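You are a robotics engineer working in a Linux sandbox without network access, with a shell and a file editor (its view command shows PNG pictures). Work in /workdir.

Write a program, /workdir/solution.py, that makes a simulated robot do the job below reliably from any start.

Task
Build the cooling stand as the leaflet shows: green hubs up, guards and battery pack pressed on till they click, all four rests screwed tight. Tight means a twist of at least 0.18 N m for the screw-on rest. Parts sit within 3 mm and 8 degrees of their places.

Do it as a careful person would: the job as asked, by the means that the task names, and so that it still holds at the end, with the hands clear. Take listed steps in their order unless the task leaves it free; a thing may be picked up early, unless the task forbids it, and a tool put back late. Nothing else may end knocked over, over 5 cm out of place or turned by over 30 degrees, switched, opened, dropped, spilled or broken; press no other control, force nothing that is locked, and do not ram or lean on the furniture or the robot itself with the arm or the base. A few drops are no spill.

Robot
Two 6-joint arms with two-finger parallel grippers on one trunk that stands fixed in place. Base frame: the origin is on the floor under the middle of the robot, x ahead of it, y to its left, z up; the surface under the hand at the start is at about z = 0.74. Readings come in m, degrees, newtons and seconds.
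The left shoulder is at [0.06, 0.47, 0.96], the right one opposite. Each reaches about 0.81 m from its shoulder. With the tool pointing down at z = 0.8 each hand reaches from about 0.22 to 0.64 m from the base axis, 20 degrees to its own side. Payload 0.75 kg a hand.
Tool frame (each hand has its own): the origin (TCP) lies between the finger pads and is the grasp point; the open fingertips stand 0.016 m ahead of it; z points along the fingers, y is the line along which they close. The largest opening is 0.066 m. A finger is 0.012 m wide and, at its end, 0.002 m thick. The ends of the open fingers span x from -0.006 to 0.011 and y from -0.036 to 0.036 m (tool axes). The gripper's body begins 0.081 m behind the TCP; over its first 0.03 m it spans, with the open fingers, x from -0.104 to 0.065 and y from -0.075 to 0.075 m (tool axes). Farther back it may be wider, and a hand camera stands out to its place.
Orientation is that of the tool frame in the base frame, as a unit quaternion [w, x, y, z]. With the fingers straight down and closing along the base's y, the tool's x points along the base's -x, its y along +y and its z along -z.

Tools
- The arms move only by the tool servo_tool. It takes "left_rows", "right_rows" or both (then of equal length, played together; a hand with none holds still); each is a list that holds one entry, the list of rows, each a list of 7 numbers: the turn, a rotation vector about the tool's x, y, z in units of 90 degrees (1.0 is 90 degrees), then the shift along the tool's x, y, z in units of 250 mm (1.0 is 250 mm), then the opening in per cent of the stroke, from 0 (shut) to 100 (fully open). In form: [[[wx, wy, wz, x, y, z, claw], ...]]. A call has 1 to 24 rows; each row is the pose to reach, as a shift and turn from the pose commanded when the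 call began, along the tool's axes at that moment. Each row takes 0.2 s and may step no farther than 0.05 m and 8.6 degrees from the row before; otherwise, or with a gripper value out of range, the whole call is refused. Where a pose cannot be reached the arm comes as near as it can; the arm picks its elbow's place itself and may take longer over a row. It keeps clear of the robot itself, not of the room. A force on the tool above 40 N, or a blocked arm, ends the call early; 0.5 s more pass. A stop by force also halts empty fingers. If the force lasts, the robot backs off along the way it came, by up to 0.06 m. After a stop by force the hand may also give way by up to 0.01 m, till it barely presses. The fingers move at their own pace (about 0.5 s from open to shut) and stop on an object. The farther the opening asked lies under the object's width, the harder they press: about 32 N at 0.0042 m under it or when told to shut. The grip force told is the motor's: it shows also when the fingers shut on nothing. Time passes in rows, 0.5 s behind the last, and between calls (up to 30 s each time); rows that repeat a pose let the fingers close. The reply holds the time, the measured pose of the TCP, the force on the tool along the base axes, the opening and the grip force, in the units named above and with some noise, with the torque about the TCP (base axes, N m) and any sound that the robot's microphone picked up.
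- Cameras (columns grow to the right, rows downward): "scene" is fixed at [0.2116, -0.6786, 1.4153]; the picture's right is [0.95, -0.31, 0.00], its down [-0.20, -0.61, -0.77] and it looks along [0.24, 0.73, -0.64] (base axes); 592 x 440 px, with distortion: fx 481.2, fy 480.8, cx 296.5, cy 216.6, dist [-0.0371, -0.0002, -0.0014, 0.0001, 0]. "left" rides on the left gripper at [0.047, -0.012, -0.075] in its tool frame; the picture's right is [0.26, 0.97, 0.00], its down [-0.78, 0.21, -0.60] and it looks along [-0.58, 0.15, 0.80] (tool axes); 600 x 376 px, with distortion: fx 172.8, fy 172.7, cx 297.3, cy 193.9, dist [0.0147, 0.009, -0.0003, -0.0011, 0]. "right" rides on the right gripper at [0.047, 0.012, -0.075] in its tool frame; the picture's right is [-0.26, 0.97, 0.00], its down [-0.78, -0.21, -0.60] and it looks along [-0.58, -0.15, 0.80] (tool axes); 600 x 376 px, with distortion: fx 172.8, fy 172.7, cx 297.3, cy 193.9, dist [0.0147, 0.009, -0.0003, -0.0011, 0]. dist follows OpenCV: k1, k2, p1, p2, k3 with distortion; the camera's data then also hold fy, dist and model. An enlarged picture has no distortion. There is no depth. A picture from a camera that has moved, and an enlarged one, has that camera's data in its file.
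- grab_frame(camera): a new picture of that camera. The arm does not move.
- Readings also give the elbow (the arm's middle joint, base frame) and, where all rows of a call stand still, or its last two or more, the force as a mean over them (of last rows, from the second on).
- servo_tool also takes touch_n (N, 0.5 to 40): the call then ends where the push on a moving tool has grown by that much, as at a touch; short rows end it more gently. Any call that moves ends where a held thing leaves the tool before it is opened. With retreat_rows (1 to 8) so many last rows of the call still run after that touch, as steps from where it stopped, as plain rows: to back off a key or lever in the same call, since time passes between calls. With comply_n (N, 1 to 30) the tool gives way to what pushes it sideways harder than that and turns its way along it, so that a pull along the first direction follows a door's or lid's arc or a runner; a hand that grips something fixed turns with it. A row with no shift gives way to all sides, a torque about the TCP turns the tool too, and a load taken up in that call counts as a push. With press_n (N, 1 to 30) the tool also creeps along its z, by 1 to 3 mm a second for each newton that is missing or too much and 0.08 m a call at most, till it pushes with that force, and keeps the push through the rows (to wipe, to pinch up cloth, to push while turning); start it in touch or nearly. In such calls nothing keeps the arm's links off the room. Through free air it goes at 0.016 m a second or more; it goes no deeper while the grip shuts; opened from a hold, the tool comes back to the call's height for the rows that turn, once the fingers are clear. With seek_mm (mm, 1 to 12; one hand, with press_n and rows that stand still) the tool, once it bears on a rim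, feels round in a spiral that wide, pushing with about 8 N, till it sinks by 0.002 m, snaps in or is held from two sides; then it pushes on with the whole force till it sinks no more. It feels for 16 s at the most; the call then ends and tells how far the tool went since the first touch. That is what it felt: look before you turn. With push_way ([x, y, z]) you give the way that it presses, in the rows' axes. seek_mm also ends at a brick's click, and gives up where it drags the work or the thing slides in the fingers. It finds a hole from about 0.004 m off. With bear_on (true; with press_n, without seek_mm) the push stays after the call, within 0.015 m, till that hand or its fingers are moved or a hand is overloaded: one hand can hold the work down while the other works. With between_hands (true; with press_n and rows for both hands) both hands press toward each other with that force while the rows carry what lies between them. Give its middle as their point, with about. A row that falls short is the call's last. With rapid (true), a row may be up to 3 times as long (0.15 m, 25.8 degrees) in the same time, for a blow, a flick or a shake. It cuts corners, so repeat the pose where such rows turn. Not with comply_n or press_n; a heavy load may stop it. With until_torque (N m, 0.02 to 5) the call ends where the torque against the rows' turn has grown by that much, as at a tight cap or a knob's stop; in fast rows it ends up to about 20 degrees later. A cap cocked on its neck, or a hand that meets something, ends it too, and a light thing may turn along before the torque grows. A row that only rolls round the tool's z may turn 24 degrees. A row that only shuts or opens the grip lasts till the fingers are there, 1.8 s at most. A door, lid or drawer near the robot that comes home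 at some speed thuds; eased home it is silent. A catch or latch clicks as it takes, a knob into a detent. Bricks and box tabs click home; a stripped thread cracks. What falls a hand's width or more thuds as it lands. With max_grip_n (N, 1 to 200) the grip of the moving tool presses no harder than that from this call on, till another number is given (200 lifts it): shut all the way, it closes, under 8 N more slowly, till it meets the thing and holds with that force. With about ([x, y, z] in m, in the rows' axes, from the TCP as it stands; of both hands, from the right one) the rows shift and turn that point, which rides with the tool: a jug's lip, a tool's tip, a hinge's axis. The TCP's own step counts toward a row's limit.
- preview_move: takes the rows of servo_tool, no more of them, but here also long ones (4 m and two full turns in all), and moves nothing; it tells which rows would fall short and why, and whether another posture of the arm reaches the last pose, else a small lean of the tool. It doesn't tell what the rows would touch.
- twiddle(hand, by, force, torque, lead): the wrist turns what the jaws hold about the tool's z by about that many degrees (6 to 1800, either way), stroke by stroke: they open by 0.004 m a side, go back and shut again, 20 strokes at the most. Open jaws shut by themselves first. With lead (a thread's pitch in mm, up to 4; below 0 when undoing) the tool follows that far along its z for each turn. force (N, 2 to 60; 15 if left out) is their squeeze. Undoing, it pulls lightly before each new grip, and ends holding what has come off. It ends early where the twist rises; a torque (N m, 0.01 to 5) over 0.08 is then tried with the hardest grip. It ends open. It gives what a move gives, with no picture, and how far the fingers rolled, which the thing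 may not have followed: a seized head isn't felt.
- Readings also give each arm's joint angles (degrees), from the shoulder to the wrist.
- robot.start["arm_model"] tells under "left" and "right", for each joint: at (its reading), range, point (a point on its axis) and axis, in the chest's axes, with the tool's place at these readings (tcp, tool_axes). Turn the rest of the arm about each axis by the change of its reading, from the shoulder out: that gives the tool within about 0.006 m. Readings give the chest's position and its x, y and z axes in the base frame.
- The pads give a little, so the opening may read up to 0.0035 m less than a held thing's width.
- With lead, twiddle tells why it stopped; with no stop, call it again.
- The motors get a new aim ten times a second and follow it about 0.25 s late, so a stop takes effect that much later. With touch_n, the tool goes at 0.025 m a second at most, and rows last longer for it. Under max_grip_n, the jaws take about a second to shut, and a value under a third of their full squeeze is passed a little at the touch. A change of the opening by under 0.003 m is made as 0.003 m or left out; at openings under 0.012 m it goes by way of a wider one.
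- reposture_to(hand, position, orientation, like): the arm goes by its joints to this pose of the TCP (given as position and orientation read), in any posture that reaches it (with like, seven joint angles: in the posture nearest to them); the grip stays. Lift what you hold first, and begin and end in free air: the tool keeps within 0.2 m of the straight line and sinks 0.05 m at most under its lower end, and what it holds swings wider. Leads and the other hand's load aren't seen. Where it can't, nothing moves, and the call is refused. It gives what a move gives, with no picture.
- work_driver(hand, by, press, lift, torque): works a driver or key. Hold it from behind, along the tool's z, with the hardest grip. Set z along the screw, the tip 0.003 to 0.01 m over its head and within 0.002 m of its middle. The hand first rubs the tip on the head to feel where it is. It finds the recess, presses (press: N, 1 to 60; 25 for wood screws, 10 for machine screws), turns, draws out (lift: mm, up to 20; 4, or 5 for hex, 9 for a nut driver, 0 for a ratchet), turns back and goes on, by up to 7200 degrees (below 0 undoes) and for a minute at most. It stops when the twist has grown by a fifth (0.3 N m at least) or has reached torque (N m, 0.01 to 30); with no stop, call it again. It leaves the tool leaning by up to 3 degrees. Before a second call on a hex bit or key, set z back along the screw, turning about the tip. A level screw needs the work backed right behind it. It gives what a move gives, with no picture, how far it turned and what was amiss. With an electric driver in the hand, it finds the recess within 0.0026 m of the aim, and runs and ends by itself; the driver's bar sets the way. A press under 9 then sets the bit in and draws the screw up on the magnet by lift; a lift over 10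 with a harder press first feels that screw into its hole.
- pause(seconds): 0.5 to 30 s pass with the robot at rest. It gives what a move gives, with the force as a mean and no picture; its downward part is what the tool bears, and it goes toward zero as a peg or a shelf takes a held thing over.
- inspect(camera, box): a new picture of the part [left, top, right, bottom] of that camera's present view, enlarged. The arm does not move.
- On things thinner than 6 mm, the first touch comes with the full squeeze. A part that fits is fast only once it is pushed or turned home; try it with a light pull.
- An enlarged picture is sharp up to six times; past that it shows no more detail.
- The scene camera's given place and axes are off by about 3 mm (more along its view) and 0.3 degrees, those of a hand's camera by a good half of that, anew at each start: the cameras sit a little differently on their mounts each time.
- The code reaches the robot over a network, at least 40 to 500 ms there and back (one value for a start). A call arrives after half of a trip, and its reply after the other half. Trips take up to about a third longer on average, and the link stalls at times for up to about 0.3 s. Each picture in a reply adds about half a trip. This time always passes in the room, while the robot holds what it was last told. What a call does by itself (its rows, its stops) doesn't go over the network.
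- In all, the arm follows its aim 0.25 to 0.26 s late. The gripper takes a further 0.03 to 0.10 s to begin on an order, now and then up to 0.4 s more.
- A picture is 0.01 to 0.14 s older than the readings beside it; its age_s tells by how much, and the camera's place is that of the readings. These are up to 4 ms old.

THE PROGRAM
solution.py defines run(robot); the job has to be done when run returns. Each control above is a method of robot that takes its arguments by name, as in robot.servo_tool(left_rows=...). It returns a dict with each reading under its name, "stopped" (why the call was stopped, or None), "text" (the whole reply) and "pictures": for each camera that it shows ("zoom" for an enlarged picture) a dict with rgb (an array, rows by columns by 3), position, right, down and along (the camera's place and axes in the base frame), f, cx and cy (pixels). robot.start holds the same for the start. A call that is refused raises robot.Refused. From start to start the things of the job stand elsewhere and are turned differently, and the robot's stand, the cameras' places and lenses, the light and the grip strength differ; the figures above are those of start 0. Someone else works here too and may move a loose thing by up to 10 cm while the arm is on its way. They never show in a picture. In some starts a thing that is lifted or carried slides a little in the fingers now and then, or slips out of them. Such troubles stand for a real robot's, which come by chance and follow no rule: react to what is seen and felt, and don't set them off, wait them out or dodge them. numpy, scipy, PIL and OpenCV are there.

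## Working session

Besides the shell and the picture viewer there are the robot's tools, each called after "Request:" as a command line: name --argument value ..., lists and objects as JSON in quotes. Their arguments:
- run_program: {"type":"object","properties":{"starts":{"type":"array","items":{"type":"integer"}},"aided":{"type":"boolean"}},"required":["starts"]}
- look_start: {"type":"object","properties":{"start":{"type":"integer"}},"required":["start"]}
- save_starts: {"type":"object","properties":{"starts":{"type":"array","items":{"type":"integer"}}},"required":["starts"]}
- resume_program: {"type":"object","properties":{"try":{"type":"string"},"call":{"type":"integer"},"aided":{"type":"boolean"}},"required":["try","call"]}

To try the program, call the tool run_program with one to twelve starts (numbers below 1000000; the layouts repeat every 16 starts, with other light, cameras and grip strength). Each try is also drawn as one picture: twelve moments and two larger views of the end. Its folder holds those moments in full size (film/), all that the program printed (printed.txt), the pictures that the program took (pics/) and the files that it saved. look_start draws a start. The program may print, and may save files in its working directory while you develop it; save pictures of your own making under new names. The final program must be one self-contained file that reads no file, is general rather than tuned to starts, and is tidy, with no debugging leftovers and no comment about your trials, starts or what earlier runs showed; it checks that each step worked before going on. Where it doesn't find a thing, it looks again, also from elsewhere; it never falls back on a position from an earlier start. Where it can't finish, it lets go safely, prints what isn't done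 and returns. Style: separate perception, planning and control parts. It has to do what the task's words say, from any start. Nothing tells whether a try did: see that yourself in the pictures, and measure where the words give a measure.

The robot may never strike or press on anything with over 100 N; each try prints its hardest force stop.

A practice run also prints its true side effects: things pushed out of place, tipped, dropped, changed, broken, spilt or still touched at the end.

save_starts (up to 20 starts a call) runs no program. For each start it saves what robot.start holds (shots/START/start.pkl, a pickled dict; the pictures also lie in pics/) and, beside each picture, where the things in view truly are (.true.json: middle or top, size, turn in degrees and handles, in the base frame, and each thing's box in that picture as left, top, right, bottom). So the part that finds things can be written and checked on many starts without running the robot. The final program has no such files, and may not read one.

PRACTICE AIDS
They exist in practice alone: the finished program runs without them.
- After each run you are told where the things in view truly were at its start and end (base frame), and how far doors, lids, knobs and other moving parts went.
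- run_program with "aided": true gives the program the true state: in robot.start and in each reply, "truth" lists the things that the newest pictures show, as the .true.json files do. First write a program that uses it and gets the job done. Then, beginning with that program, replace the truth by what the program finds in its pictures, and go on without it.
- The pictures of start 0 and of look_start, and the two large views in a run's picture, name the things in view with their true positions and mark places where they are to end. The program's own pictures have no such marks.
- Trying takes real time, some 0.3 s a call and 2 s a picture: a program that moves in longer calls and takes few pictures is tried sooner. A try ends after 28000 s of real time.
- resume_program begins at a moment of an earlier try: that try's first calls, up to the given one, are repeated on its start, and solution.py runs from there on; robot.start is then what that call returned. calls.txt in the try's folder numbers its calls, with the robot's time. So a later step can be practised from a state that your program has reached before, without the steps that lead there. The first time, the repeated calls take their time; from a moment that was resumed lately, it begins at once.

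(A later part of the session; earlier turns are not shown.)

```bash
cd /workdir && ls && ls src dev runs && wc -l src/*.py dev/*.py && cat mk.sh
```

```text
__pycache__
dev
mk.sh
pics
runs
shots
solution.py
src
start0
tools_truth.py
dev:
cal0.py
cal1.py
cal_016_start1.pkl
cal_017_start13.pkl
cal_017_start15.pkl
cal_017_start4.pkl
cal_017_start7.pkl
cal_017_start8.pkl
cal_017_start9.pkl
col0.py
dim0.py
dim1.py
dim2.py
e1.py
e10.py
e11.py
e12.py
e13.py
e14.py
e15.py
e2.py
e3.py
e4.py
e5.py
e6.py
e7.py
e8.py
e9.py
ev.py
find0.py
fr1.py
fr2.py
hov0.py
kin0.py
lib0.py
load.py
meas0.py
meas1.py
mont.py
nudge.txt
plateobs.pkl
plot.py
rec.py
rep.py
t1.py
t2.py
t3.py
t4.py
top0.py
views.py
x_ctl.py
x_ctl2.py
x_e1.py
x_glide.py
x_survey.py

runs:
002_start0
003_start0
004_start1
004_start11
004_start9
005_start0
006_start0
007_start0
007_start1
007_start2
008_start0
009_start0
009_start1
009_start2
009_start3
010_start1
011_start1
012_start1
013_start0
013_start1
014_start0
014_start1
015_start0
015_start1
015_start13
015_start15
015_start4
015_start7
015_start8
015_start9
016_start1
017_start13
017_start15
017_start4
017_start7
017_start8
017_start9
018_start11
019_start11
020_start0
020_start2
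020_start3

src:
a_0base.py
a_linkage.py
b_shapes.py
c_fit.py
d_camera.py
e_find.py
g_plan.py
m_arm.py
n_hand.py
s_survey.py
   140 src/a_0base.py
    57 src/a_linkage.py
   240 src/b_shapes.py
   192 src/c_fit.py
    73 src/d_camera.py
   135 src/e_find.py
   203 src/g_plan.py
   120 src/m_arm.py
   133 src/n_hand.py
    92 src/s_survey.py
    29 dev/cal0.py
    22 dev/cal1.py
    24 dev/col0.py
    46 dev/dim0.py
    36 dev/dim1.py
    25 dev/dim2.py
    32 dev/e1.py
    16 dev/e10.py
    15 dev/e11.py
    13 dev/e12.py
     8 dev/e13.py
    26 dev/e14.py
    16 dev/e15.py
    16 dev/e2.py
    28 dev/e3.py
    10 dev/e4.py
    31 dev/e5.py
    25 dev/e6.py
    19 dev/e7.py
    12 dev/e8.py
    14 dev/e9.py
    16 dev/ev.py
    20 dev/find0.py
    22 dev/fr1.py
    22 dev/fr2.py
    18 dev/hov0.py
    38 dev/kin0.py
    28 dev/lib0.py
    57 dev/load.py
    39 dev/meas0.py
    19 dev/meas1.py
    10 dev/mont.py
    15 dev/plot.py
    48 dev/rec.py
    28 dev/rep.py
    15 dev/t1.py
     7 dev/t2.py
    23 dev/t3.py
    27 dev/t4.py
    12 dev/top0.py
    20 dev/views.py
    34 dev/x_ctl.py
    35 dev/x_ctl2.py
    26 dev/x_e1.py
    15 dev/x_glide.py
     3 dev/x_survey.py
  2445 total
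#!/bin/bash
# mk.sh experiment : builds solution.py from the sources, the recorder and one experiment
cd /workdir
if [ -z "$1" ]; then cat src/*.py > solution.py; else cat src/*.py dev/rec.py dev/x_$1.py > solution.py; fi
python3 -m py_compile solution.py && wc -l solution.py
```

```bash
cd /workdir && cat src/a_0base.py src/a_linkage.py src/b_shapes.py
```

```text
"""Builds the cooling stand: filters, fans, guards, battery pack, spacer posts, screw-on rests.

The file has five parts: geometry, the shapes of the things, perception, planning and control.
The job that strings them together comes last. Lengths are in metres and angles in degrees;
a pose is a 4 x 4 matrix.
"""
import itertools
from dataclasses import dataclass
from functools import cache, cached_property

import cv2
import numpy as np
from scipy.optimize import least_squares
from scipy.spatial import ConvexHull
from scipy.spatial.transform import Rotation

# ======================================================================================
# Geometry
# ======================================================================================

MM = 0.001
X, Y, Z = np.eye(3)
DOWN = np.diag([-1.0, 1.0, -1.0])        # a tool that points down and closes along y


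def unit(v):
    v = np.asarray(v, float)
    return v / np.maximum(np.linalg.norm(v, axis=-1, keepdims=True), 1e-12)


def spin(vector):
    """Rotation matrix of a rotation vector in degrees."""
    return cv2.Rodrigues(np.radians(np.asarray(vector, float)))[0]


def spin_of(rotation):
    """Rotation vector, in degrees, of a rotation matrix."""
    return Rotation.from_matrix(rotation[:3, :3]).as_rotvec(degrees=True)


def pose(position=(0, 0, 0), rotation=None):
    result = np.eye(4)
    result[:3, 3] = position
    if rotation is not None:
        result[:3, :3] = rotation
    return result


def turn(vector, about=(0, 0, 0)):
    """The motion that turns by a rotation vector about a point."""
    rotation = spin(vector)
    return pose(np.asarray(about) - rotation @ about, rotation)


def inverse(p):
    return pose(-p[:3, :3].T @ p[:3, 3], p[:3, :3].T)


def carry(p, points):
    return np.asarray(points) @ p[:3, :3].T + p[:3, 3]


def blend(a, b, share):
    """The pose that lies the given share of the way from a to b."""
    rotation = spin(share * spin_of(b[:3, :3] @ a[:3, :3].T)) @ a[:3, :3]
    return pose(a[:3, 3] + share * (b[:3, 3] - a[:3, 3]), rotation)


def gap(a, b):
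    """Distance and angle between two poses."""
    return np.linalg.norm(a[:3, 3] - b[:3, 3]), np.linalg.norm(spin_of(a[:3, :3].T @ b[:3, :3]))


def angle_between(a, b):
    return np.degrees(np.arccos(np.clip(unit(a) @ unit(b), -1, 1)))


def swing(a, b):
    """The least rotation that takes direction a to direction b."""
    return spin(unit(np.cross(a, b)) * angle_between(a, b))


def level(place, z=None):
    """The pose set upright, and at another height if one is given."""
    return pose([*place[:2, 3], place[2, 3] if z is None else z], swing(place[:3, 2], Z) @ place[:3, :3])


def wrap(angle, period=360.0):
    return (angle + period / 2) % period - period / 2


def heading(direction):
    return np.degrees(np.arctan2(direction[1], direction[0]))


def compass(angle):
    """Level unit vectors with the given headings."""
    a = np.radians(angle)
    return np.stack([np.cos(a), np.sin(a), np.zeros_like(a)], axis=-1)


class Solid:
    """A convex body: the hull of some corners."""

    def __init__(self, corners, planes=None):
        self.corners = np.asarray(corners, float)
        if planes is None:
            planes = np.unique(ConvexHull(self.corners).equations.round(7), axis=0)
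        self.planes = planes

    def at(self, p):
        return Solid(carry(p, self.corners), self.planes @ inverse(p))

    def depth(self, points):
        """About how far each point lies outside the body; below zero inside."""
        return (points @ self.planes[:, :3].T + self.planes[:, 3]).max(axis=1)

    def wire(self, step):
        """Points along the edges."""
        faces = ConvexHull(self.corners).simplices
        pairs = self.corners[np.unique(np.sort(faces[:, [0, 1, 1, 2, 2, 0]].reshape(-1, 2)), axis=0)]
        points = np.vstack([np.linspace(a, b, int(np.linalg.norm(b - a) / step) + 2) for a, b in pairs])
        return points[np.unique((points / step * 2).round(), axis=0, return_index=True)[1]]

    def hides(self, points, grow=0.0):
        """Which of the points cannot be seen from the origin for this body."""
        rate = points @ self.planes[:, :3].T
        cut = (grow - self.planes[:, 3]) / np.where(np.abs(rate) < 1e-12, 1e-12, rate)
        enter = np.where(rate < 0, cut, 0.0).max(axis=1)
        leave = np.where(rate >= 0, cut, 1.0).min(axis=1)
        return enter < leave


def box(low, high):
    return Solid(list(itertools.product(*zip(low, high))))


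def drum(x, y, radius, bottom, top):
    rim = compass(np.arange(0, 360, 30.0)) * radius + [x, y, 0]
    return Solid(np.vstack([rim + Z * bottom, rim + Z * top]))


def about(axis, angle):
    """Rotation matrix of a turn about one of the coordinate axes."""
    return spin(axis * angle)


class Linkage:
    """One arm's joints: waist, shoulder, elbow, forearm roll, wrist pitch and wrist roll."""

    UPPER, FORE, HAND = np.array([0.06, 0.0, 0.3]), 0.3, 0.2
    STRAIGHT = np.degrees(np.arctan2(UPPER[0], UPPER[2]))         # the elbow's angle at full stretch

    def __init__(self, start, side):
        model = start["arm_model"][side]
        self.shoulder = np.add(start["chest position"], model["point"][1])
        self.low, self.high = np.delete(model["range"], 2, axis=0).T

    def joints(self, q):
        """A point on each joint's axis, the axes, and the tool's pose."""
        waist = about(Z, q[0])
        fore = waist @ about(Y, q[1] + q[2])
        rolled = fore @ about(Z, q[3])
        hand = rolled @ about(Y, q[4]) @ about(Z, q[5])
        elbow = self.shoulder + waist @ about(Y, q[1]) @ self.UPPER
        wrist = elbow + fore[:, 2] * self.FORE
        return (np.array([self.shoulder, self.shoulder, elbow, wrist, wrist, wrist]),
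                np.array([Z, waist[:, 1], waist[:, 1], fore[:, 2], rolled[:, 1], hand[:, 2]]),
                pose(wrist + hand[:, 2] * self.HAND, hand))

    def tool(self, q):
        return self.joints(q)[2]

    def jacobian(self, q):
        """The TCP's shift and turn for a radian of each joint."""
        points, axes, tool = self.joints(q)
        return np.c_[np.cross(axes, tool[:3, 3] - points), axes].T

    def weight(self, q):
        """The torque of the arm's own weight about each joint."""
        points, axes, tool = self.joints(q)
        shoulder, elbow, wrist = points[1:4]
        links = (((shoulder + elbow) / 2, 7.8, 2), ((elbow + wrist) / 2, 7.3, 3), ((wrist + tool[:3, 3]) / 2, 8.8, 6))
        return sum((np.cross(middle - points, -newtons * Z) * axes).sum(axis=1) * (np.arange(6) < carriers)
                   for middle, newtons, carriers in links)

    def angles(self, tool):
        """The joint angles for a tool pose; out of reach, the elbow comes out straight."""
        x, y, z = tool[:3, 3] - tool[:3, 2] * self.HAND - self.shoulder
        upper = np.linalg.norm(self.UPPER)
        bend = np.arccos(np.clip((x * x + y * y + z * z - upper ** 2 - self.FORE ** 2)
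                                 / (2 * upper * self.FORE), -1, 1))
        pitch = np.arctan2(np.hypot(x, y), z) - np.arctan2(self.FORE * np.sin(bend), upper + self.FORE * np.cos(bend))
        waist = heading((x, y))
        m = (about(Z, waist) @ about(Y, np.degrees(pitch + bend))).T @ tool[:3, :3]
        return np.array([waist, np.degrees(pitch) - self.STRAIGHT, np.degrees(bend) + self.STRAIGHT,
                         heading(m[:, 2]), angle_between(m[:, 2], Z), heading((-m[2, 0], m[2, 1]))])


# ======================================================================================
# Shapes of the things
# ======================================================================================

# How the colour just inside an edge differs from that just outside, as weights of log(R, G, B).
ANY = (0.0, 0.0, 0.0)
BRIGHT = (0.33, 0.33, 0.33)
DARK = (-0.33, -0.33, -0.33)
GREEN = (-1.0, 2.0, -1.0)
NOT_GREEN = (1.0, -2.0, 1.0)
BLUE = (-1.0, 0.0, 1.0)
NOT_BLUE = (1.0, 0.0, -1.0)
YELLOW = (0.5, 0.5, -1.0)
ORANGE = (1.0, -0.6, -0.4)
NOT_ORANGE = (-1.0, 0.6, 0.4)
PALE = (1.3, -0.8, 0.0)

# An edge is a table with one row for each of its points.
POINT, ALONG, OUTWARD, COLOUR, WEIGHT = slice(0, 3), slice(3, 6), slice(6, 9), slice(9, 12), 12


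def edge(points, along, outward, colour, weight):
    table = np.empty((len(points), 13))
    table[:, POINT], table[:, ALONG], table[:, OUTWARD] = points, along, outward
    table[:, COLOUR], table[:, WEIGHT] = colour, weight
    return table


def line(a, b, outward, colour, step=2 * MM, weight=1.0):
    a, b = np.asarray(a, float), np.asarray(b, float)
    count = max(2, round(np.linalg.norm(b - a) / step))
    shares = (np.arange(count)[:, None] + 0.5) / count
    return edge(a + shares * (b - a), unit(b - a), outward, colour, weight)


def circle(centre, radius, colour, count=32, weight=1.0):
    outward = compass(np.arange(count) * 360.0 / count + 5)
    return edge(centre + outward * radius, np.cross(Z, outward), outward, colour, weight)


def facing(table, eye, toward=True):
    """The rows of an edge whose outward side is turned toward the eye, or else away from it."""
    return table[(((eye - table[:, POINT]) * table[:, OUTWARD]).sum(axis=1) > 0) == toward]


def rectangle(x0, x1, y0, y1, z, colour, step=2 * MM, weight=1.0):
    corners = [(x0, y0, z), (x1, y0, z), (x1, y1, z), (x0, y1, z)]
    return np.vstack([line(corners[i], corners[(i + 1) % 4], out, colour, step, weight)
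                      for i, out in enumerate((-Y, X, Y, -X))])


def flanks(x, y, radius, bottom, top, eye, colour, step=2 * MM, weight=1.0):
    """The two outlines of an upright cylinder as the eye sees them."""
    to_eye = eye - (x, y, eye[2])
    half = np.degrees(np.arccos(min(1.0, radius / max(np.linalg.norm(to_eye), 1e-9))))
    sides = compass(heading(to_eye) + np.array([half, -half]))
    return np.vstack([line(out * radius + (x, y, bottom), out * radius + (x, y, top), out, colour,
                           step, weight) for out in sides])


def block_outline(half_x, half_y, height, eye, colour, weight=1.0):
    """Edges of a block under z = 0: its outline, and the rim of its top where a side shows."""
    def rim(z, tint, share):
        return rectangle(-half_x, half_x, -half_y, half_y, z, tint, 2.5 * MM, weight * share)
    return np.vstack([facing(rim(0, colour, 1.0), eye, False), facing(rim(0, ANY, 0.6), eye),
                      facing(rim(-height, colour, 0.6), eye)])


# The plate's frame: the origin in the middle of its top, x from the battery holder to the fans.
TABLE_TOP, BOARD_HEIGHT, PLATE_HEIGHT = 0.74, 12 * MM, 16 * MM
BOARD_TOP = TABLE_TOP + BOARD_HEIGHT
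PLATE_TOP = BOARD_TOP + PLATE_HEIGHT
PLATE_HALF = np.array([75, 155]) * MM
BAYS = np.array([(24, 78, 0), (24, 0, 0), (24, -78, 0)]) * MM
BAY_RADIUS = 21.8 * MM
PINS = np.array([bay + np.array([-way, way, 0]) * 20 * MM for bay in BAYS for way in (1, -1)])
PIN_RADIUS, PIN_HEIGHT = 1.8 * MM, 29.2 * MM
STUDS = np.array([(56, -136, 0), (56, 136, 0), (-56, -136, 0), (-56, 136, 0)]) * MM
STUD_RADIUS, STUD_HEIGHT = 2.8 * MM, 48.1 * MM
HOLDER = np.array([-45, 0, 0]) * MM
HOLDER_HALF, HOLDER_WALL, HOLDER_HEIGHT = np.array([14.4, 31.25]) * MM, 2.75 * MM, 6.4 * MM


def plate_edges(eye):
    def frame(centre, half, z, colour, step, weight=1.0):
        return rectangle(centre[0] - half[0], centre[0] + half[0], -half[1], half[1], z, colour, step * MM, weight)

    edges = [facing(frame(Z, PLATE_HALF, 0, NOT_GREEN, 5), eye, False),
             facing(frame(Z, PLATE_HALF, 0, BRIGHT, 5, 0.5), eye),
             facing(frame(HOLDER, HOLDER_HALF, 0, DARK, 3), eye),
             facing(frame(HOLDER, HOLDER_HALF, HOLDER_HEIGHT, BRIGHT, 3), eye),
             facing(frame(HOLDER, HOLDER_HALF - HOLDER_WALL, 0, BRIGHT, 3), eye, False),
             facing(frame(HOLDER, HOLDER_HALF - HOLDER_WALL, HOLDER_HEIGHT, DARK, 3), eye, False)]
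    for bay in BAYS:
        edges += [facing(circle(bay, BAY_RADIUS, GREEN), eye), facing(circle(bay, BAY_RADIUS, DARK), eye, False)]
    for x, y, _ in PINS:
        edges += [flanks(x, y, PIN_RADIUS, 2 * MM, PIN_HEIGHT - 3 * MM, eye, YELLOW),
                  circle((x, y, PIN_HEIGHT), 1.1 * MM, BRIGHT, 6, 0.6)]
    for x, y, _ in STUDS:
        edges += [flanks(x, y, STUD_RADIUS, 2 * MM, STUD_HEIGHT - 2 * MM, eye, ANY, 3 * MM),
                  circle((x, y, STUD_HEIGHT), 2 * MM, BRIGHT, 8)]
    return np.vstack(edges)


# A part's frame: the origin in the middle of its top, z up.
SQUARE_HALF = 24.85 * MM
FILTER_HEIGHT, FAN_HEIGHT, GUARD_HEIGHT = 8.7 * MM, 15 * MM, 8.7 * MM
POST_RADIUS, POST_HEIGHT = 11 * MM, 38 * MM
REST_RADIUS, REST_HEIGHT = 15 * MM, 17 * MM
CAP_RADIUS, CAP_HEIGHT = 13.5 * MM, 4 * MM
BATTERY_HALF, BATTERY_HEIGHT = np.array([11.1, 28]) * MM, 21 * MM


def corner_holes():
    return np.vstack([circle((x, y, 0), 2.5 * MM, DARK, 10)
                      for x, y in itertools.product((-20 * MM, 20 * MM), repeat=2)])


def filter_edges(eye):
    return np.vstack([block_outline(SQUARE_HALF, SQUARE_HALF, FILTER_HEIGHT, eye, BLUE),
                      corner_holes(), circle((0, 0, 0), 21.1 * MM, NOT_BLUE, 40)])


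def fan_edges(eye):
    return np.vstack([block_outline(SQUARE_HALF, SQUARE_HALF, FAN_HEIGHT, eye, ANY),
                      corner_holes(), circle((0, 0, 0), 23.7 * MM, ANY, 32, 0.6),
                      circle((0, 0, 0), 8.4 * MM, GREEN, 32)])


def guard_edges(eye):
    rings = [facing(circle((0, 0, 0), r * MM, BRIGHT, 24, 0.6), eye, False) for r in (5.4, 10.2, 14.8, 19.4)]
    return np.vstack([block_outline(SQUARE_HALF, SQUARE_HALF, GUARD_HEIGHT, eye, BRIGHT),
                      corner_holes(), circle((0, 0, 0), 23.4 * MM, DARK, 36), *rings])


def post_edges(eye):
    """The post is a mirror: its sides show faintly while it stands, and its ends while it lies."""
    rim = POST_RADIUS - 0.7 * MM
    if eye[2] > 0.35 * np.linalg.norm(eye):
        return np.vstack([circle((0, 0, 0), rim, PALE, 36), circle((0, 0, 0), 4.07 * MM, DARK, 16),
                          flanks(0, 0, POST_RADIUS, MM - POST_HEIGHT, -2 * MM, eye, ANY, 3 * MM, 0.3),
                          facing(circle((0, 0, -POST_HEIGHT), POST_RADIUS, ANY, 24, 0.4), eye)])
    edges = [flanks(0, 0, POST_RADIUS, MM - POST_HEIGHT, -MM, eye, ANY)]
    for z, way in ((0, 1), (-POST_HEIGHT, -1)):
        end = circle((0, 0, z), rim, ANY, 28)
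        edges.append(end if (eye[2] - z) * way > 0 else facing(end, eye))
    return np.vstack(edges)


def rest_edges(eye):
    return np.vstack([facing(circle((0, 0, -1.2 * MM), CAP_RADIUS, DARK, 40), eye, False),
                      facing(circle((0, 0, 0), 12 * MM, BRIGHT, 40, 0.5), eye),
                      facing(circle((0, 0, -CAP_HEIGHT), CAP_RADIUS, NOT_ORANGE, 40), eye),
                      flanks(0, 0, REST_RADIUS, MM - REST_HEIGHT, -CAP_HEIGHT - MM, eye, ORANGE, 1.5 * MM, 0.5),
                      facing(circle((0, 0, -REST_HEIGHT), 14.3 * MM, ORANGE, 30, 0.5), eye)])


def battery_edges(eye):
    """A bar with rounded edges: a yellow sleeve between two black caps."""
    (half, end), sleeve, round_off = BATTERY_HALF, 23.5 * MM, 2.7 * MM
    outward = compass(np.arange(3.75, 360, 7.5))[:, [0, 2, 1]]
    section = (np.sign(outward) * [half - round_off, 0, BATTERY_HEIGHT / 2 - round_off]
               + outward * round_off - Z * BATTERY_HEIGHT / 2)
    front = ((eye - section) * outward).sum(axis=1) > 0
    edges = [line(section[i] - Y * (sleeve - MM), section[i] + Y * (sleeve - MM), outward[i], YELLOW)
             for i in np.flatnonzero(front != np.roll(front, 1))]
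    for way, normal in itertools.product((Y, -Y), (X, Z, -X, -Z)):
        middle = normal * [half, 0, BATTERY_HEIGHT / 2] - Z * BATTERY_HEIGHT / 2
        across = np.cross(normal, Y) * [half - round_off, 0, BATTERY_HEIGHT / 2 - round_off]
        side_shows, end_shows = (eye - middle) @ normal > 0, eye @ way > end
        if side_shows:
            edges.append(line(middle + way * sleeve - across, middle + way * sleeve + across, way, YELLOW))
        if side_shows != end_shows:
            corner = middle + way * end - (way + normal) * 0.65 * MM
            edges.append(line(corner - across, corner + across, normal if end_shows else way, DARK, weight=0.7))
    return np.vstack(edges)


@dataclass(frozen=True, eq=False)
class Shape:
    name: str
    edges: callable
    solids: tuple
    half: tuple             # of its extent along x and y
    height: float
    period: float           # the least turn about z that leaves it the same; 0 if it is round

    @property
    def middle(self):
        return -Z * self.height / 2

    @cached_property
    def wire(self):
        return np.vstack([solid.wire(4 * MM) for solid in self.solids])

    @cached_property
    def symmetries(self):
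        """Motions that leave it as it is."""
        turns = [turn(Z * angle) for angle in np.arange(0, 360, self.period or 15)]
        return turns + [turn(X * 180, self.middle) @ each for each in turns if self is POST]


def block(name, edges, half, height, period, extras=()):
    return Shape(name, edges, (box((-half[0], -half[1], -height), (half[0], half[1], 0)), *extras),
                 tuple(half), height, period)


PLATE = block("plate", plate_edges, PLATE_HALF, 6 * MM, 360,
              [drum(x, y, PIN_RADIUS, 0, PIN_HEIGHT - 2 * MM) for x, y, _ in PINS]
              + [drum(x, y, STUD_RADIUS, 0, STUD_HEIGHT - MM) for x, y, _ in STUDS])
FILTER = block("dust filter", filter_edges, [SQUARE_HALF] * 2, FILTER_HEIGHT, 90)
FAN = block("fan", fan_edges, [SQUARE_HALF] * 2, FAN_HEIGHT, 90)
GUARD = block("finger guard", guard_edges, [SQUARE_HALF] * 2, GUARD_HEIGHT, 90)
BATTERY = Shape("battery pack", battery_edges,
                (box(np.r_[0.8 * MM - BATTERY_HALF, 0.8 * MM - BATTERY_HEIGHT], np.r_[BATTERY_HALF, 0] - 0.8 * MM),),
                tuple(BATTERY_HALF), BATTERY_HEIGHT, 180)
POST = Shape("spacer post", post_edges, (drum(0, 0, POST_RADIUS, -POST_HEIGHT, 0),),
             (POST_RADIUS,) * 2, POST_HEIGHT, 0)
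REST = Shape("screw-on rest", rest_edges,
             (drum(0, 0, CAP_RADIUS, -CAP_HEIGHT, -MM), drum(0, 0, REST_RADIUS - MM, -REST_HEIGHT, -CAP_HEIGHT)),
             (REST_RADIUS,) * 2, REST_HEIGHT, 0)

# A finger in the tool's frame, with its inner face at y = 0.
FINGER = (Solid(np.array([(x, y, z) for x, thick, z in ((-1.5, 2, 16), (8.2, 2, 16), (21, 18, -37), (-14, 18, -37))
                          for y in (0, thick)]) * MM),
          Solid(np.array([(x, y, z) for y in (0, 25) for x, z in (
              (21, -37), (28.5, -47), (29, -55), (20, -72), (-18, -72), (-18, -55), (-14, -37))]) * MM))
BODY = (box(np.array([-104, -75, -170]) * MM, np.array([65, 75, -81]) * MM),
        box(np.array([28, -32, -100]) * MM, np.array([68, 32, -66]) * MM))

FINGERTIP, PAD_HALF_WIDTH, WIDEST = np.array([3.35, 0, 16]) * MM, 4.85 * MM, 66 * MM
SIGHT = unit([-47, 0, 85])               # from the hand's camera to what the fingers hold


@cache
def finger_solids(opening):
    sides = pose((0, opening / 2, 0)), pose((0, -opening / 2, 0), np.diag([1.0, -1.0, 1.0]))
    return [Solid(carry(side, part.corners), part.planes @ np.linalg.inv(side)) for side in sides for part in FINGER]
```

```bash
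cd /workdir && cat src/c_fit.py src/d_camera.py
```

```text
# ======================================================================================
# Perception: pictures, and fitting a shape's edges to them
# ======================================================================================

class View:
    """An undistorted picture, the pose of its camera, and the bodies that stand in the way."""

    def __init__(self, picture, camera=None, screens=(), gains=1.0):
        self.rgb = cv2.GaussianBlur(np.float32(picture["rgb"] * gains), (0, 0), 0.7)
        self.f = float(picture["f"])
        self.centre = np.array([picture["cx"], picture["cy"]], float)
        self.size = np.array(self.rgb.shape[1::-1])
        self.camera = camera_pose(picture) if camera is None else camera
        self.screens = list(screens)          # in the camera's frame
        self.tones = {}

    def tone(self, blur):
        """The log colours, smoothed over so many pixels."""
        blur = round(blur)
        if blur not in self.tones:
            self.tones[blur] = logs(cv2.GaussianBlur(self.rgb, (0, 0), blur * 0.5))
        return self.tones[blur]

    def pixels(self, points):
        """Pixels of points that are given in the camera's frame."""
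        return self.centre + self.f * points[..., :2] / np.maximum(points[..., 2:], 1e-3)

    def project(self, points):
        return self.pixels(carry(inverse(self.camera), points))

    def ray(self, pixel):
        return unit(self.camera[:3, :3] @ np.append((pixel - self.centre) / self.f, 1.0))

    def on_level(self, pixel, z):
        ray = self.ray(pixel)
        return self.camera[:3, 3] + ray * (z - self.camera[2, 3]) / min(ray[2], -1e-3)

    def inside(self, pixels, margin=3):
        return ((pixels >= margin) & (pixels < self.size - margin)).all(axis=-1)

    def sample(self, pixels, image=None):
        pixels = np.asarray(pixels, np.float32)
        return cv2.remap(self.rgb if image is None else image, pixels[..., 0], pixels[..., 1],
                         cv2.INTER_LINEAR, borderMode=cv2.BORDER_REPLICATE)

    def shows(self, points, others=()):
        """Which points (base frame) are in the picture and hidden neither by a screen nor by others."""
        to_camera = inverse(self.camera)
        points = carry(to_camera, points)
        seen = self.inside(self.pixels(points)) & (points[:, 2] > 0.02)
        for solid in self.screens:
            seen &= ~solid.hides(points, 0.6 * MM)
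        for solid in others:
            seen &= ~solid.at(to_camera).hides(points, 0.8 * MM)
        return seen

    def visible_edges(self, shape, place, others=()):
        """The rows of a shape's edge table that should show if it lies at the given place."""
        in_camera = inverse(self.camera) @ place
        table = shape.edges(inverse(in_camera)[:3, 3])
        table = table[self.shows(carry(place, table[:, POINT]), others)]
        points = carry(in_camera, table[:, POINT])
        seen = np.ones(len(table), bool)
        for solid in shape.solids:
            seen &= ~solid.at(in_camera).hides(points, -0.7 * MM)
        return table[seen]

    def trace(self, table, in_camera):
        """Pixels and outward normals of an edge table at one pose, or at a stack of poses."""
        rotation = np.swapaxes(in_camera[..., :3, :3], -1, -2)
        points = table[:, POINT] @ rotation + in_camera[..., None, :3, 3]
        pixels = self.pixels(points)
        along = unit(self.pixels(points + 0.1 * MM * table[:, ALONG] @ rotation) - pixels)
        outward = self.pixels(points + 0.1 * MM * table[:, OUTWARD] @ rotation) - pixels
        normals = along[..., ::-1] * [1, -1]
        return pixels, normals * np.where((normals * outward).sum(axis=-1, keepdims=True) < 0, -1, 1)


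def camera_pose(picture):
    axes = np.array([picture["right"], picture["down"], picture["along"]], float).T
    u, _, vt = np.linalg.svd(axes)
    return pose(picture["position"], u @ vt)


def logs(rgb):
    return np.log(rgb + 12.0)


def contrast(inner, outer, colour):
    """How well the step between two log colours agrees with the expected one: 0 to 1."""
    step = inner - outer
    expected = np.abs(colour).sum(axis=-1) > 0
    amount = np.where(expected, (step * colour).sum(axis=-1), 0.45 * np.linalg.norm(step, axis=-1))
    return np.clip((amount - 0.03) / 0.15, 0.0, 1.0)


def edge_candidates(view, pixels, normals, colour, reach, keep=4):
    """Offsets along each normal at which the picture has an edge, and how well each suits."""
    side = 3
    steps = np.arange(-reach - side, reach + side + 1)
    track = pixels[:, None] + steps[:, None] * normals[:, None]
    along = normals[:, None, ::-1] * [1, -1]
    profile = sum(view.sample(track + k * along) for k in (-1, 0, 1)) / 3
    slope = np.linalg.norm(profile[:, 2:] - profile[:, :-2], axis=2)
    before, here, after = (slope[:, side - 1 + k:slope.shape[1] - side + 1 + k] for k in (-1, 0, 1))
    tone = logs(profile)
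    suits = contrast(tone[:, :-2 * side], tone[:, 2 * side:], colour[:, None])
    suits *= (here >= before) & (here > after) & (here > 2.5)
    offsets = steps[side:-side] + 0.5 * (before - after) / np.minimum(before - 2 * here + after, -1e-6)
    rank = suits * here ** 0.5
    best = np.argsort(-rank, axis=1)[:, :keep]
    rank = np.take_along_axis(rank, best, 1)
    suits = np.take_along_axis(suits, best, 1) * (0.4 + 0.6 * rank / np.maximum(rank[:, :1], 1e-6))
    return np.take_along_axis(np.clip(offsets, -reach - 1, reach + 1), best, 1), suits


@dataclass
class Fit:
    place: np.ndarray       # pose in the base frame
    score: float = 0.0      # share of the expected edges that were found
    count: float = 0.0      # edge points that were expected


def fit_shape(view, shape, guess, leeway, reach=8, others=(), pivot=None, start=None):
    """Move a shape till its edges lie on those of the picture, from up to reach pixels away.

    leeway tells how far the guess may be off: sideways and along the shape's z in mm, in tilt and
    about its z in degrees, the turns taken about the pivot. start is where the search begins.
    """
    pivot = shape.middle if pivot is None else pivot
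    scale = np.repeat([*np.multiply(leeway[:2], MM), *np.radians(leeway[2:])], [2, 1, 2, 1])
    to_camera = inverse(view.camera)
    place = guess if start is None else start
    for span in sorted({reach, max(3, reach // 2), 3}, reverse=True):
        table = view.visible_edges(shape, place, others)
        if len(table) < 12:
            return Fit(place)
        pixels, normals = view.trace(table, to_camera @ place)
        offsets, suits = edge_candidates(view, pixels, normals, table[:, COLOUR], span)
        for width in np.geomspace(span * 0.7, max(0.8, span * 0.2), 5):
            in_camera = to_camera @ place
            points = carry(in_camera, table[:, POINT])
            misses = offsets - ((view.pixels(points) - pixels) * normals).sum(axis=1)[:, None]
            belief = suits * np.exp(-0.5 * (misses / width) ** 2)
            pick = belief.argmax(axis=1)[:, None]
            miss = np.take_along_axis(misses, pick, 1)[:, 0]
            weight = np.take_along_axis(belief, pick, 1)[:, 0] * table[:, WEIGHT]
            pull = np.c_[normals, -(normals * points[:, :2]).sum(axis=1) / points[:, 2]]
            pull = (pull * view.f / points[:, 2:]) @ in_camera[:3, :3]
            jacobian = np.c_[pull, np.cross(table[:, POINT] - pivot, pull)] * scale
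            drift = inverse(guess) @ place
            drift = np.r_[carry(drift, pivot) - pivot, np.radians(spin_of(drift))] / scale
            trust = weight / (1.0 + width) ** 2
            normal = jacobian.T @ (jacobian * trust[:, None]) + np.eye(6)
            step = np.linalg.solve(normal, jacobian.T @ (trust * miss) - drift) * scale
            place = place @ pose(step[:3]) @ turn(np.degrees(step[3:]), pivot)
    found = (suits * np.exp(-0.5 * (misses / 1.3) ** 2)).max(axis=1)
    return Fit(place, float(found @ table[:, WEIGHT] / table[:, WEIGHT].sum()), table[:, WEIGHT].sum())


def search_shape(view, shape, guesses, leeway, radius, others=(), pivot=None, tries=3):
    """Like fit_shape, for one of several guesses that may be off by the radius across the view."""
    eye, axes = view.camera[:3, 3], view.camera[:3, :3]
    step = max(radius / 8, 1.5 * MM)
    shifts = np.arange(-round(radius / step), round(radius / step) + 1) * step
    shifts = np.array(list(itertools.product(shifts, shifts))) @ axes[:, :2].T
    starts = []
    for guess in guesses:
        table = view.visible_edges(shape, guess, others)
        if len(table) < 12:
            continue
        table = table[::max(1, len(table) // 120)]
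        depth = (carry(guess, table[:, POINT].mean(axis=0)) - eye) @ axes[:, 2]
        blur = np.clip(view.f * step / depth, 2, 12)
        places = np.tile(guess, (len(shifts), 1, 1))
        places[:, :3, 3] += shifts
        pixels, normals = view.trace(table, inverse(view.camera) @ places)
        inner, outer = (0.6 * view.sample(pixels + k * blur * normals, view.tone(blur)) for k in (-1, 1))
        scores = (contrast(inner, outer, table[:, COLOUR]) * view.inside(pixels)) @ table[:, WEIGHT]
        for _ in range(-(-tries // len(guesses))):
            best = scores.argmax()
            starts.append((scores[best] / (table[:, WEIGHT].sum() + 5), guess, places[best], int(3 * blur)))
            scores[np.linalg.norm(shifts - shifts[best], axis=1) < 2.5 * step] = -1
    best = Fit(guesses[0])
    for _, guess, start, reach in sorted(starts, key=lambda entry: -entry[0])[:tries]:
        fit = fit_shape(view, shape, guess, leeway, reach, others, pivot, start)
        best = max(best, fit, key=lambda fit: fit.score)
        if best.score > 0.85:
            break
    return best


# ======================================================================================
# Perception: the hand cameras, and what the arms' readings are off by
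# ======================================================================================

class HandCamera:
    """The camera on a gripper. Its views are placed by the arm's true pose and its own true mount."""

    def __init__(self, robot, arm):
        self.robot, self.arm = robot, arm
        self.lens = View(robot.start["pictures"][arm.side])
        self.given_mount = self.mount = inverse(arm.read_tool) @ self.lens.camera
        self.gains = np.ones(3)

    def balance(self, view, plate):
        """Take out the colour cast, going by the green of the board round the plate."""
        points = carry(plate, rectangle(-0.11, 0.088, -0.19, 0.19, -PLATE_HEIGHT, ANY, 5 * MM)[:, POINT])
        points = points[view.shows(points, [solid.at(plate) for solid in PLATE.solids])]
        if len(points) > 30:
            tone = logs(view.sample(view.project(points)[None])[0])
            self.gains = self.gains * np.exp(np.array([-0.19, 0, -0.17]) - np.median(tone - tone[:, 1:2], axis=0))

    def look(self, points=None, margin=0.0):
        """A picture of the whole field, or enlarged to just show the points with a margin round them."""
        low, high = np.zeros(2), self.lens.size.astype(float)
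        if points is not None:
            points = carry(inverse(self.arm.tool @ self.mount), np.atleast_2d(points))
            pixels, border = self.lens.pixels(points), self.lens.f * margin / np.maximum(points[:, 2:], 0.03)
            corners = np.clip([(pixels - border).min(axis=0), (pixels + border).max(axis=0)], low, high)
            half = np.clip((np.ptp(corners, axis=0) / high).max(), 1 / 6, 1) * high / 2
            middle = np.clip(corners.mean(axis=0), half, high - half)
            low, high = middle - half, middle + half
        reply = self.robot.inspect(camera=self.arm.side, box=[int(round(v)) for v in (*low, *high)])
        screens = [solid.at(inverse(self.mount)) for solid in finger_solids(self.arm.opening)]
        return View(reply["pictures"]["zoom"], self.arm.tool @ self.mount, screens, self.gains)


class Calibration:
    """Finds the joints' offsets, the cameras' mounts and the plate's place from views of the plate."""

    ARM_DOUBT = np.array([1.5, 1, 1, 3, 3, 4, 2, 2, 2, 0.25, 0.25, 0.25])     # degrees, mm, degrees
    PLATE_DOUBT = np.array([60, 60, 0.7, 15])                                 # mm, degrees
    NOISE = np.repeat([0.5, 0.12], 3)                                         # mm, degrees

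    def __init__(self, cameras, plate):
        self.cameras, self.first_plate, self.plate = cameras, plate, plate
        self.sightings = []
        self.doubts = np.r_[np.tile(self.ARM_DOUBT, len(cameras)), self.PLATE_DOUBT]
        self.values = np.zeros(len(self.doubts))

    def unpack(self, values):
        arms = {camera: (row[:6], camera.given_mount @ pose(row[6:9] * MM, spin(row[9:])))
                for camera, row in zip(self.cameras, values[:-4].reshape(-1, 12))}
        return arms, self.first_plate @ pose(values[-4:-1] * MM, spin(Z * values[-1]))

    def misses(self, values):
        arms, plate = self.unpack(values)
        result = [values / self.doubts]
        for camera, q, in_camera in self.sightings:
            offsets, mount = arms[camera]
            tool = camera.arm.linkage.tool(q + offsets)
            error = tool @ mount @ in_camera @ inverse(plate)
            result.append(np.r_[(carry(error, tool[:3, 3]) - tool[:3, 3]) / MM, spin_of(error)] / self.NOISE)
        return np.concatenate(result)

    def add(self, camera, view, seen_plate):
        """Take in one more view, and put the result to use."""
        self.sightings.append((camera, camera.arm.q, inverse(view.camera) @ seen_plate))
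        self.values = least_squares(self.misses, self.values, loss="soft_l1", f_scale=2, xtol=1e-4, ftol=1e-4).x
        arms, self.plate = self.unpack(self.values)
        for each, (offsets, mount) in arms.items():
            each.arm.offsets, each.mount = offsets, mount
```

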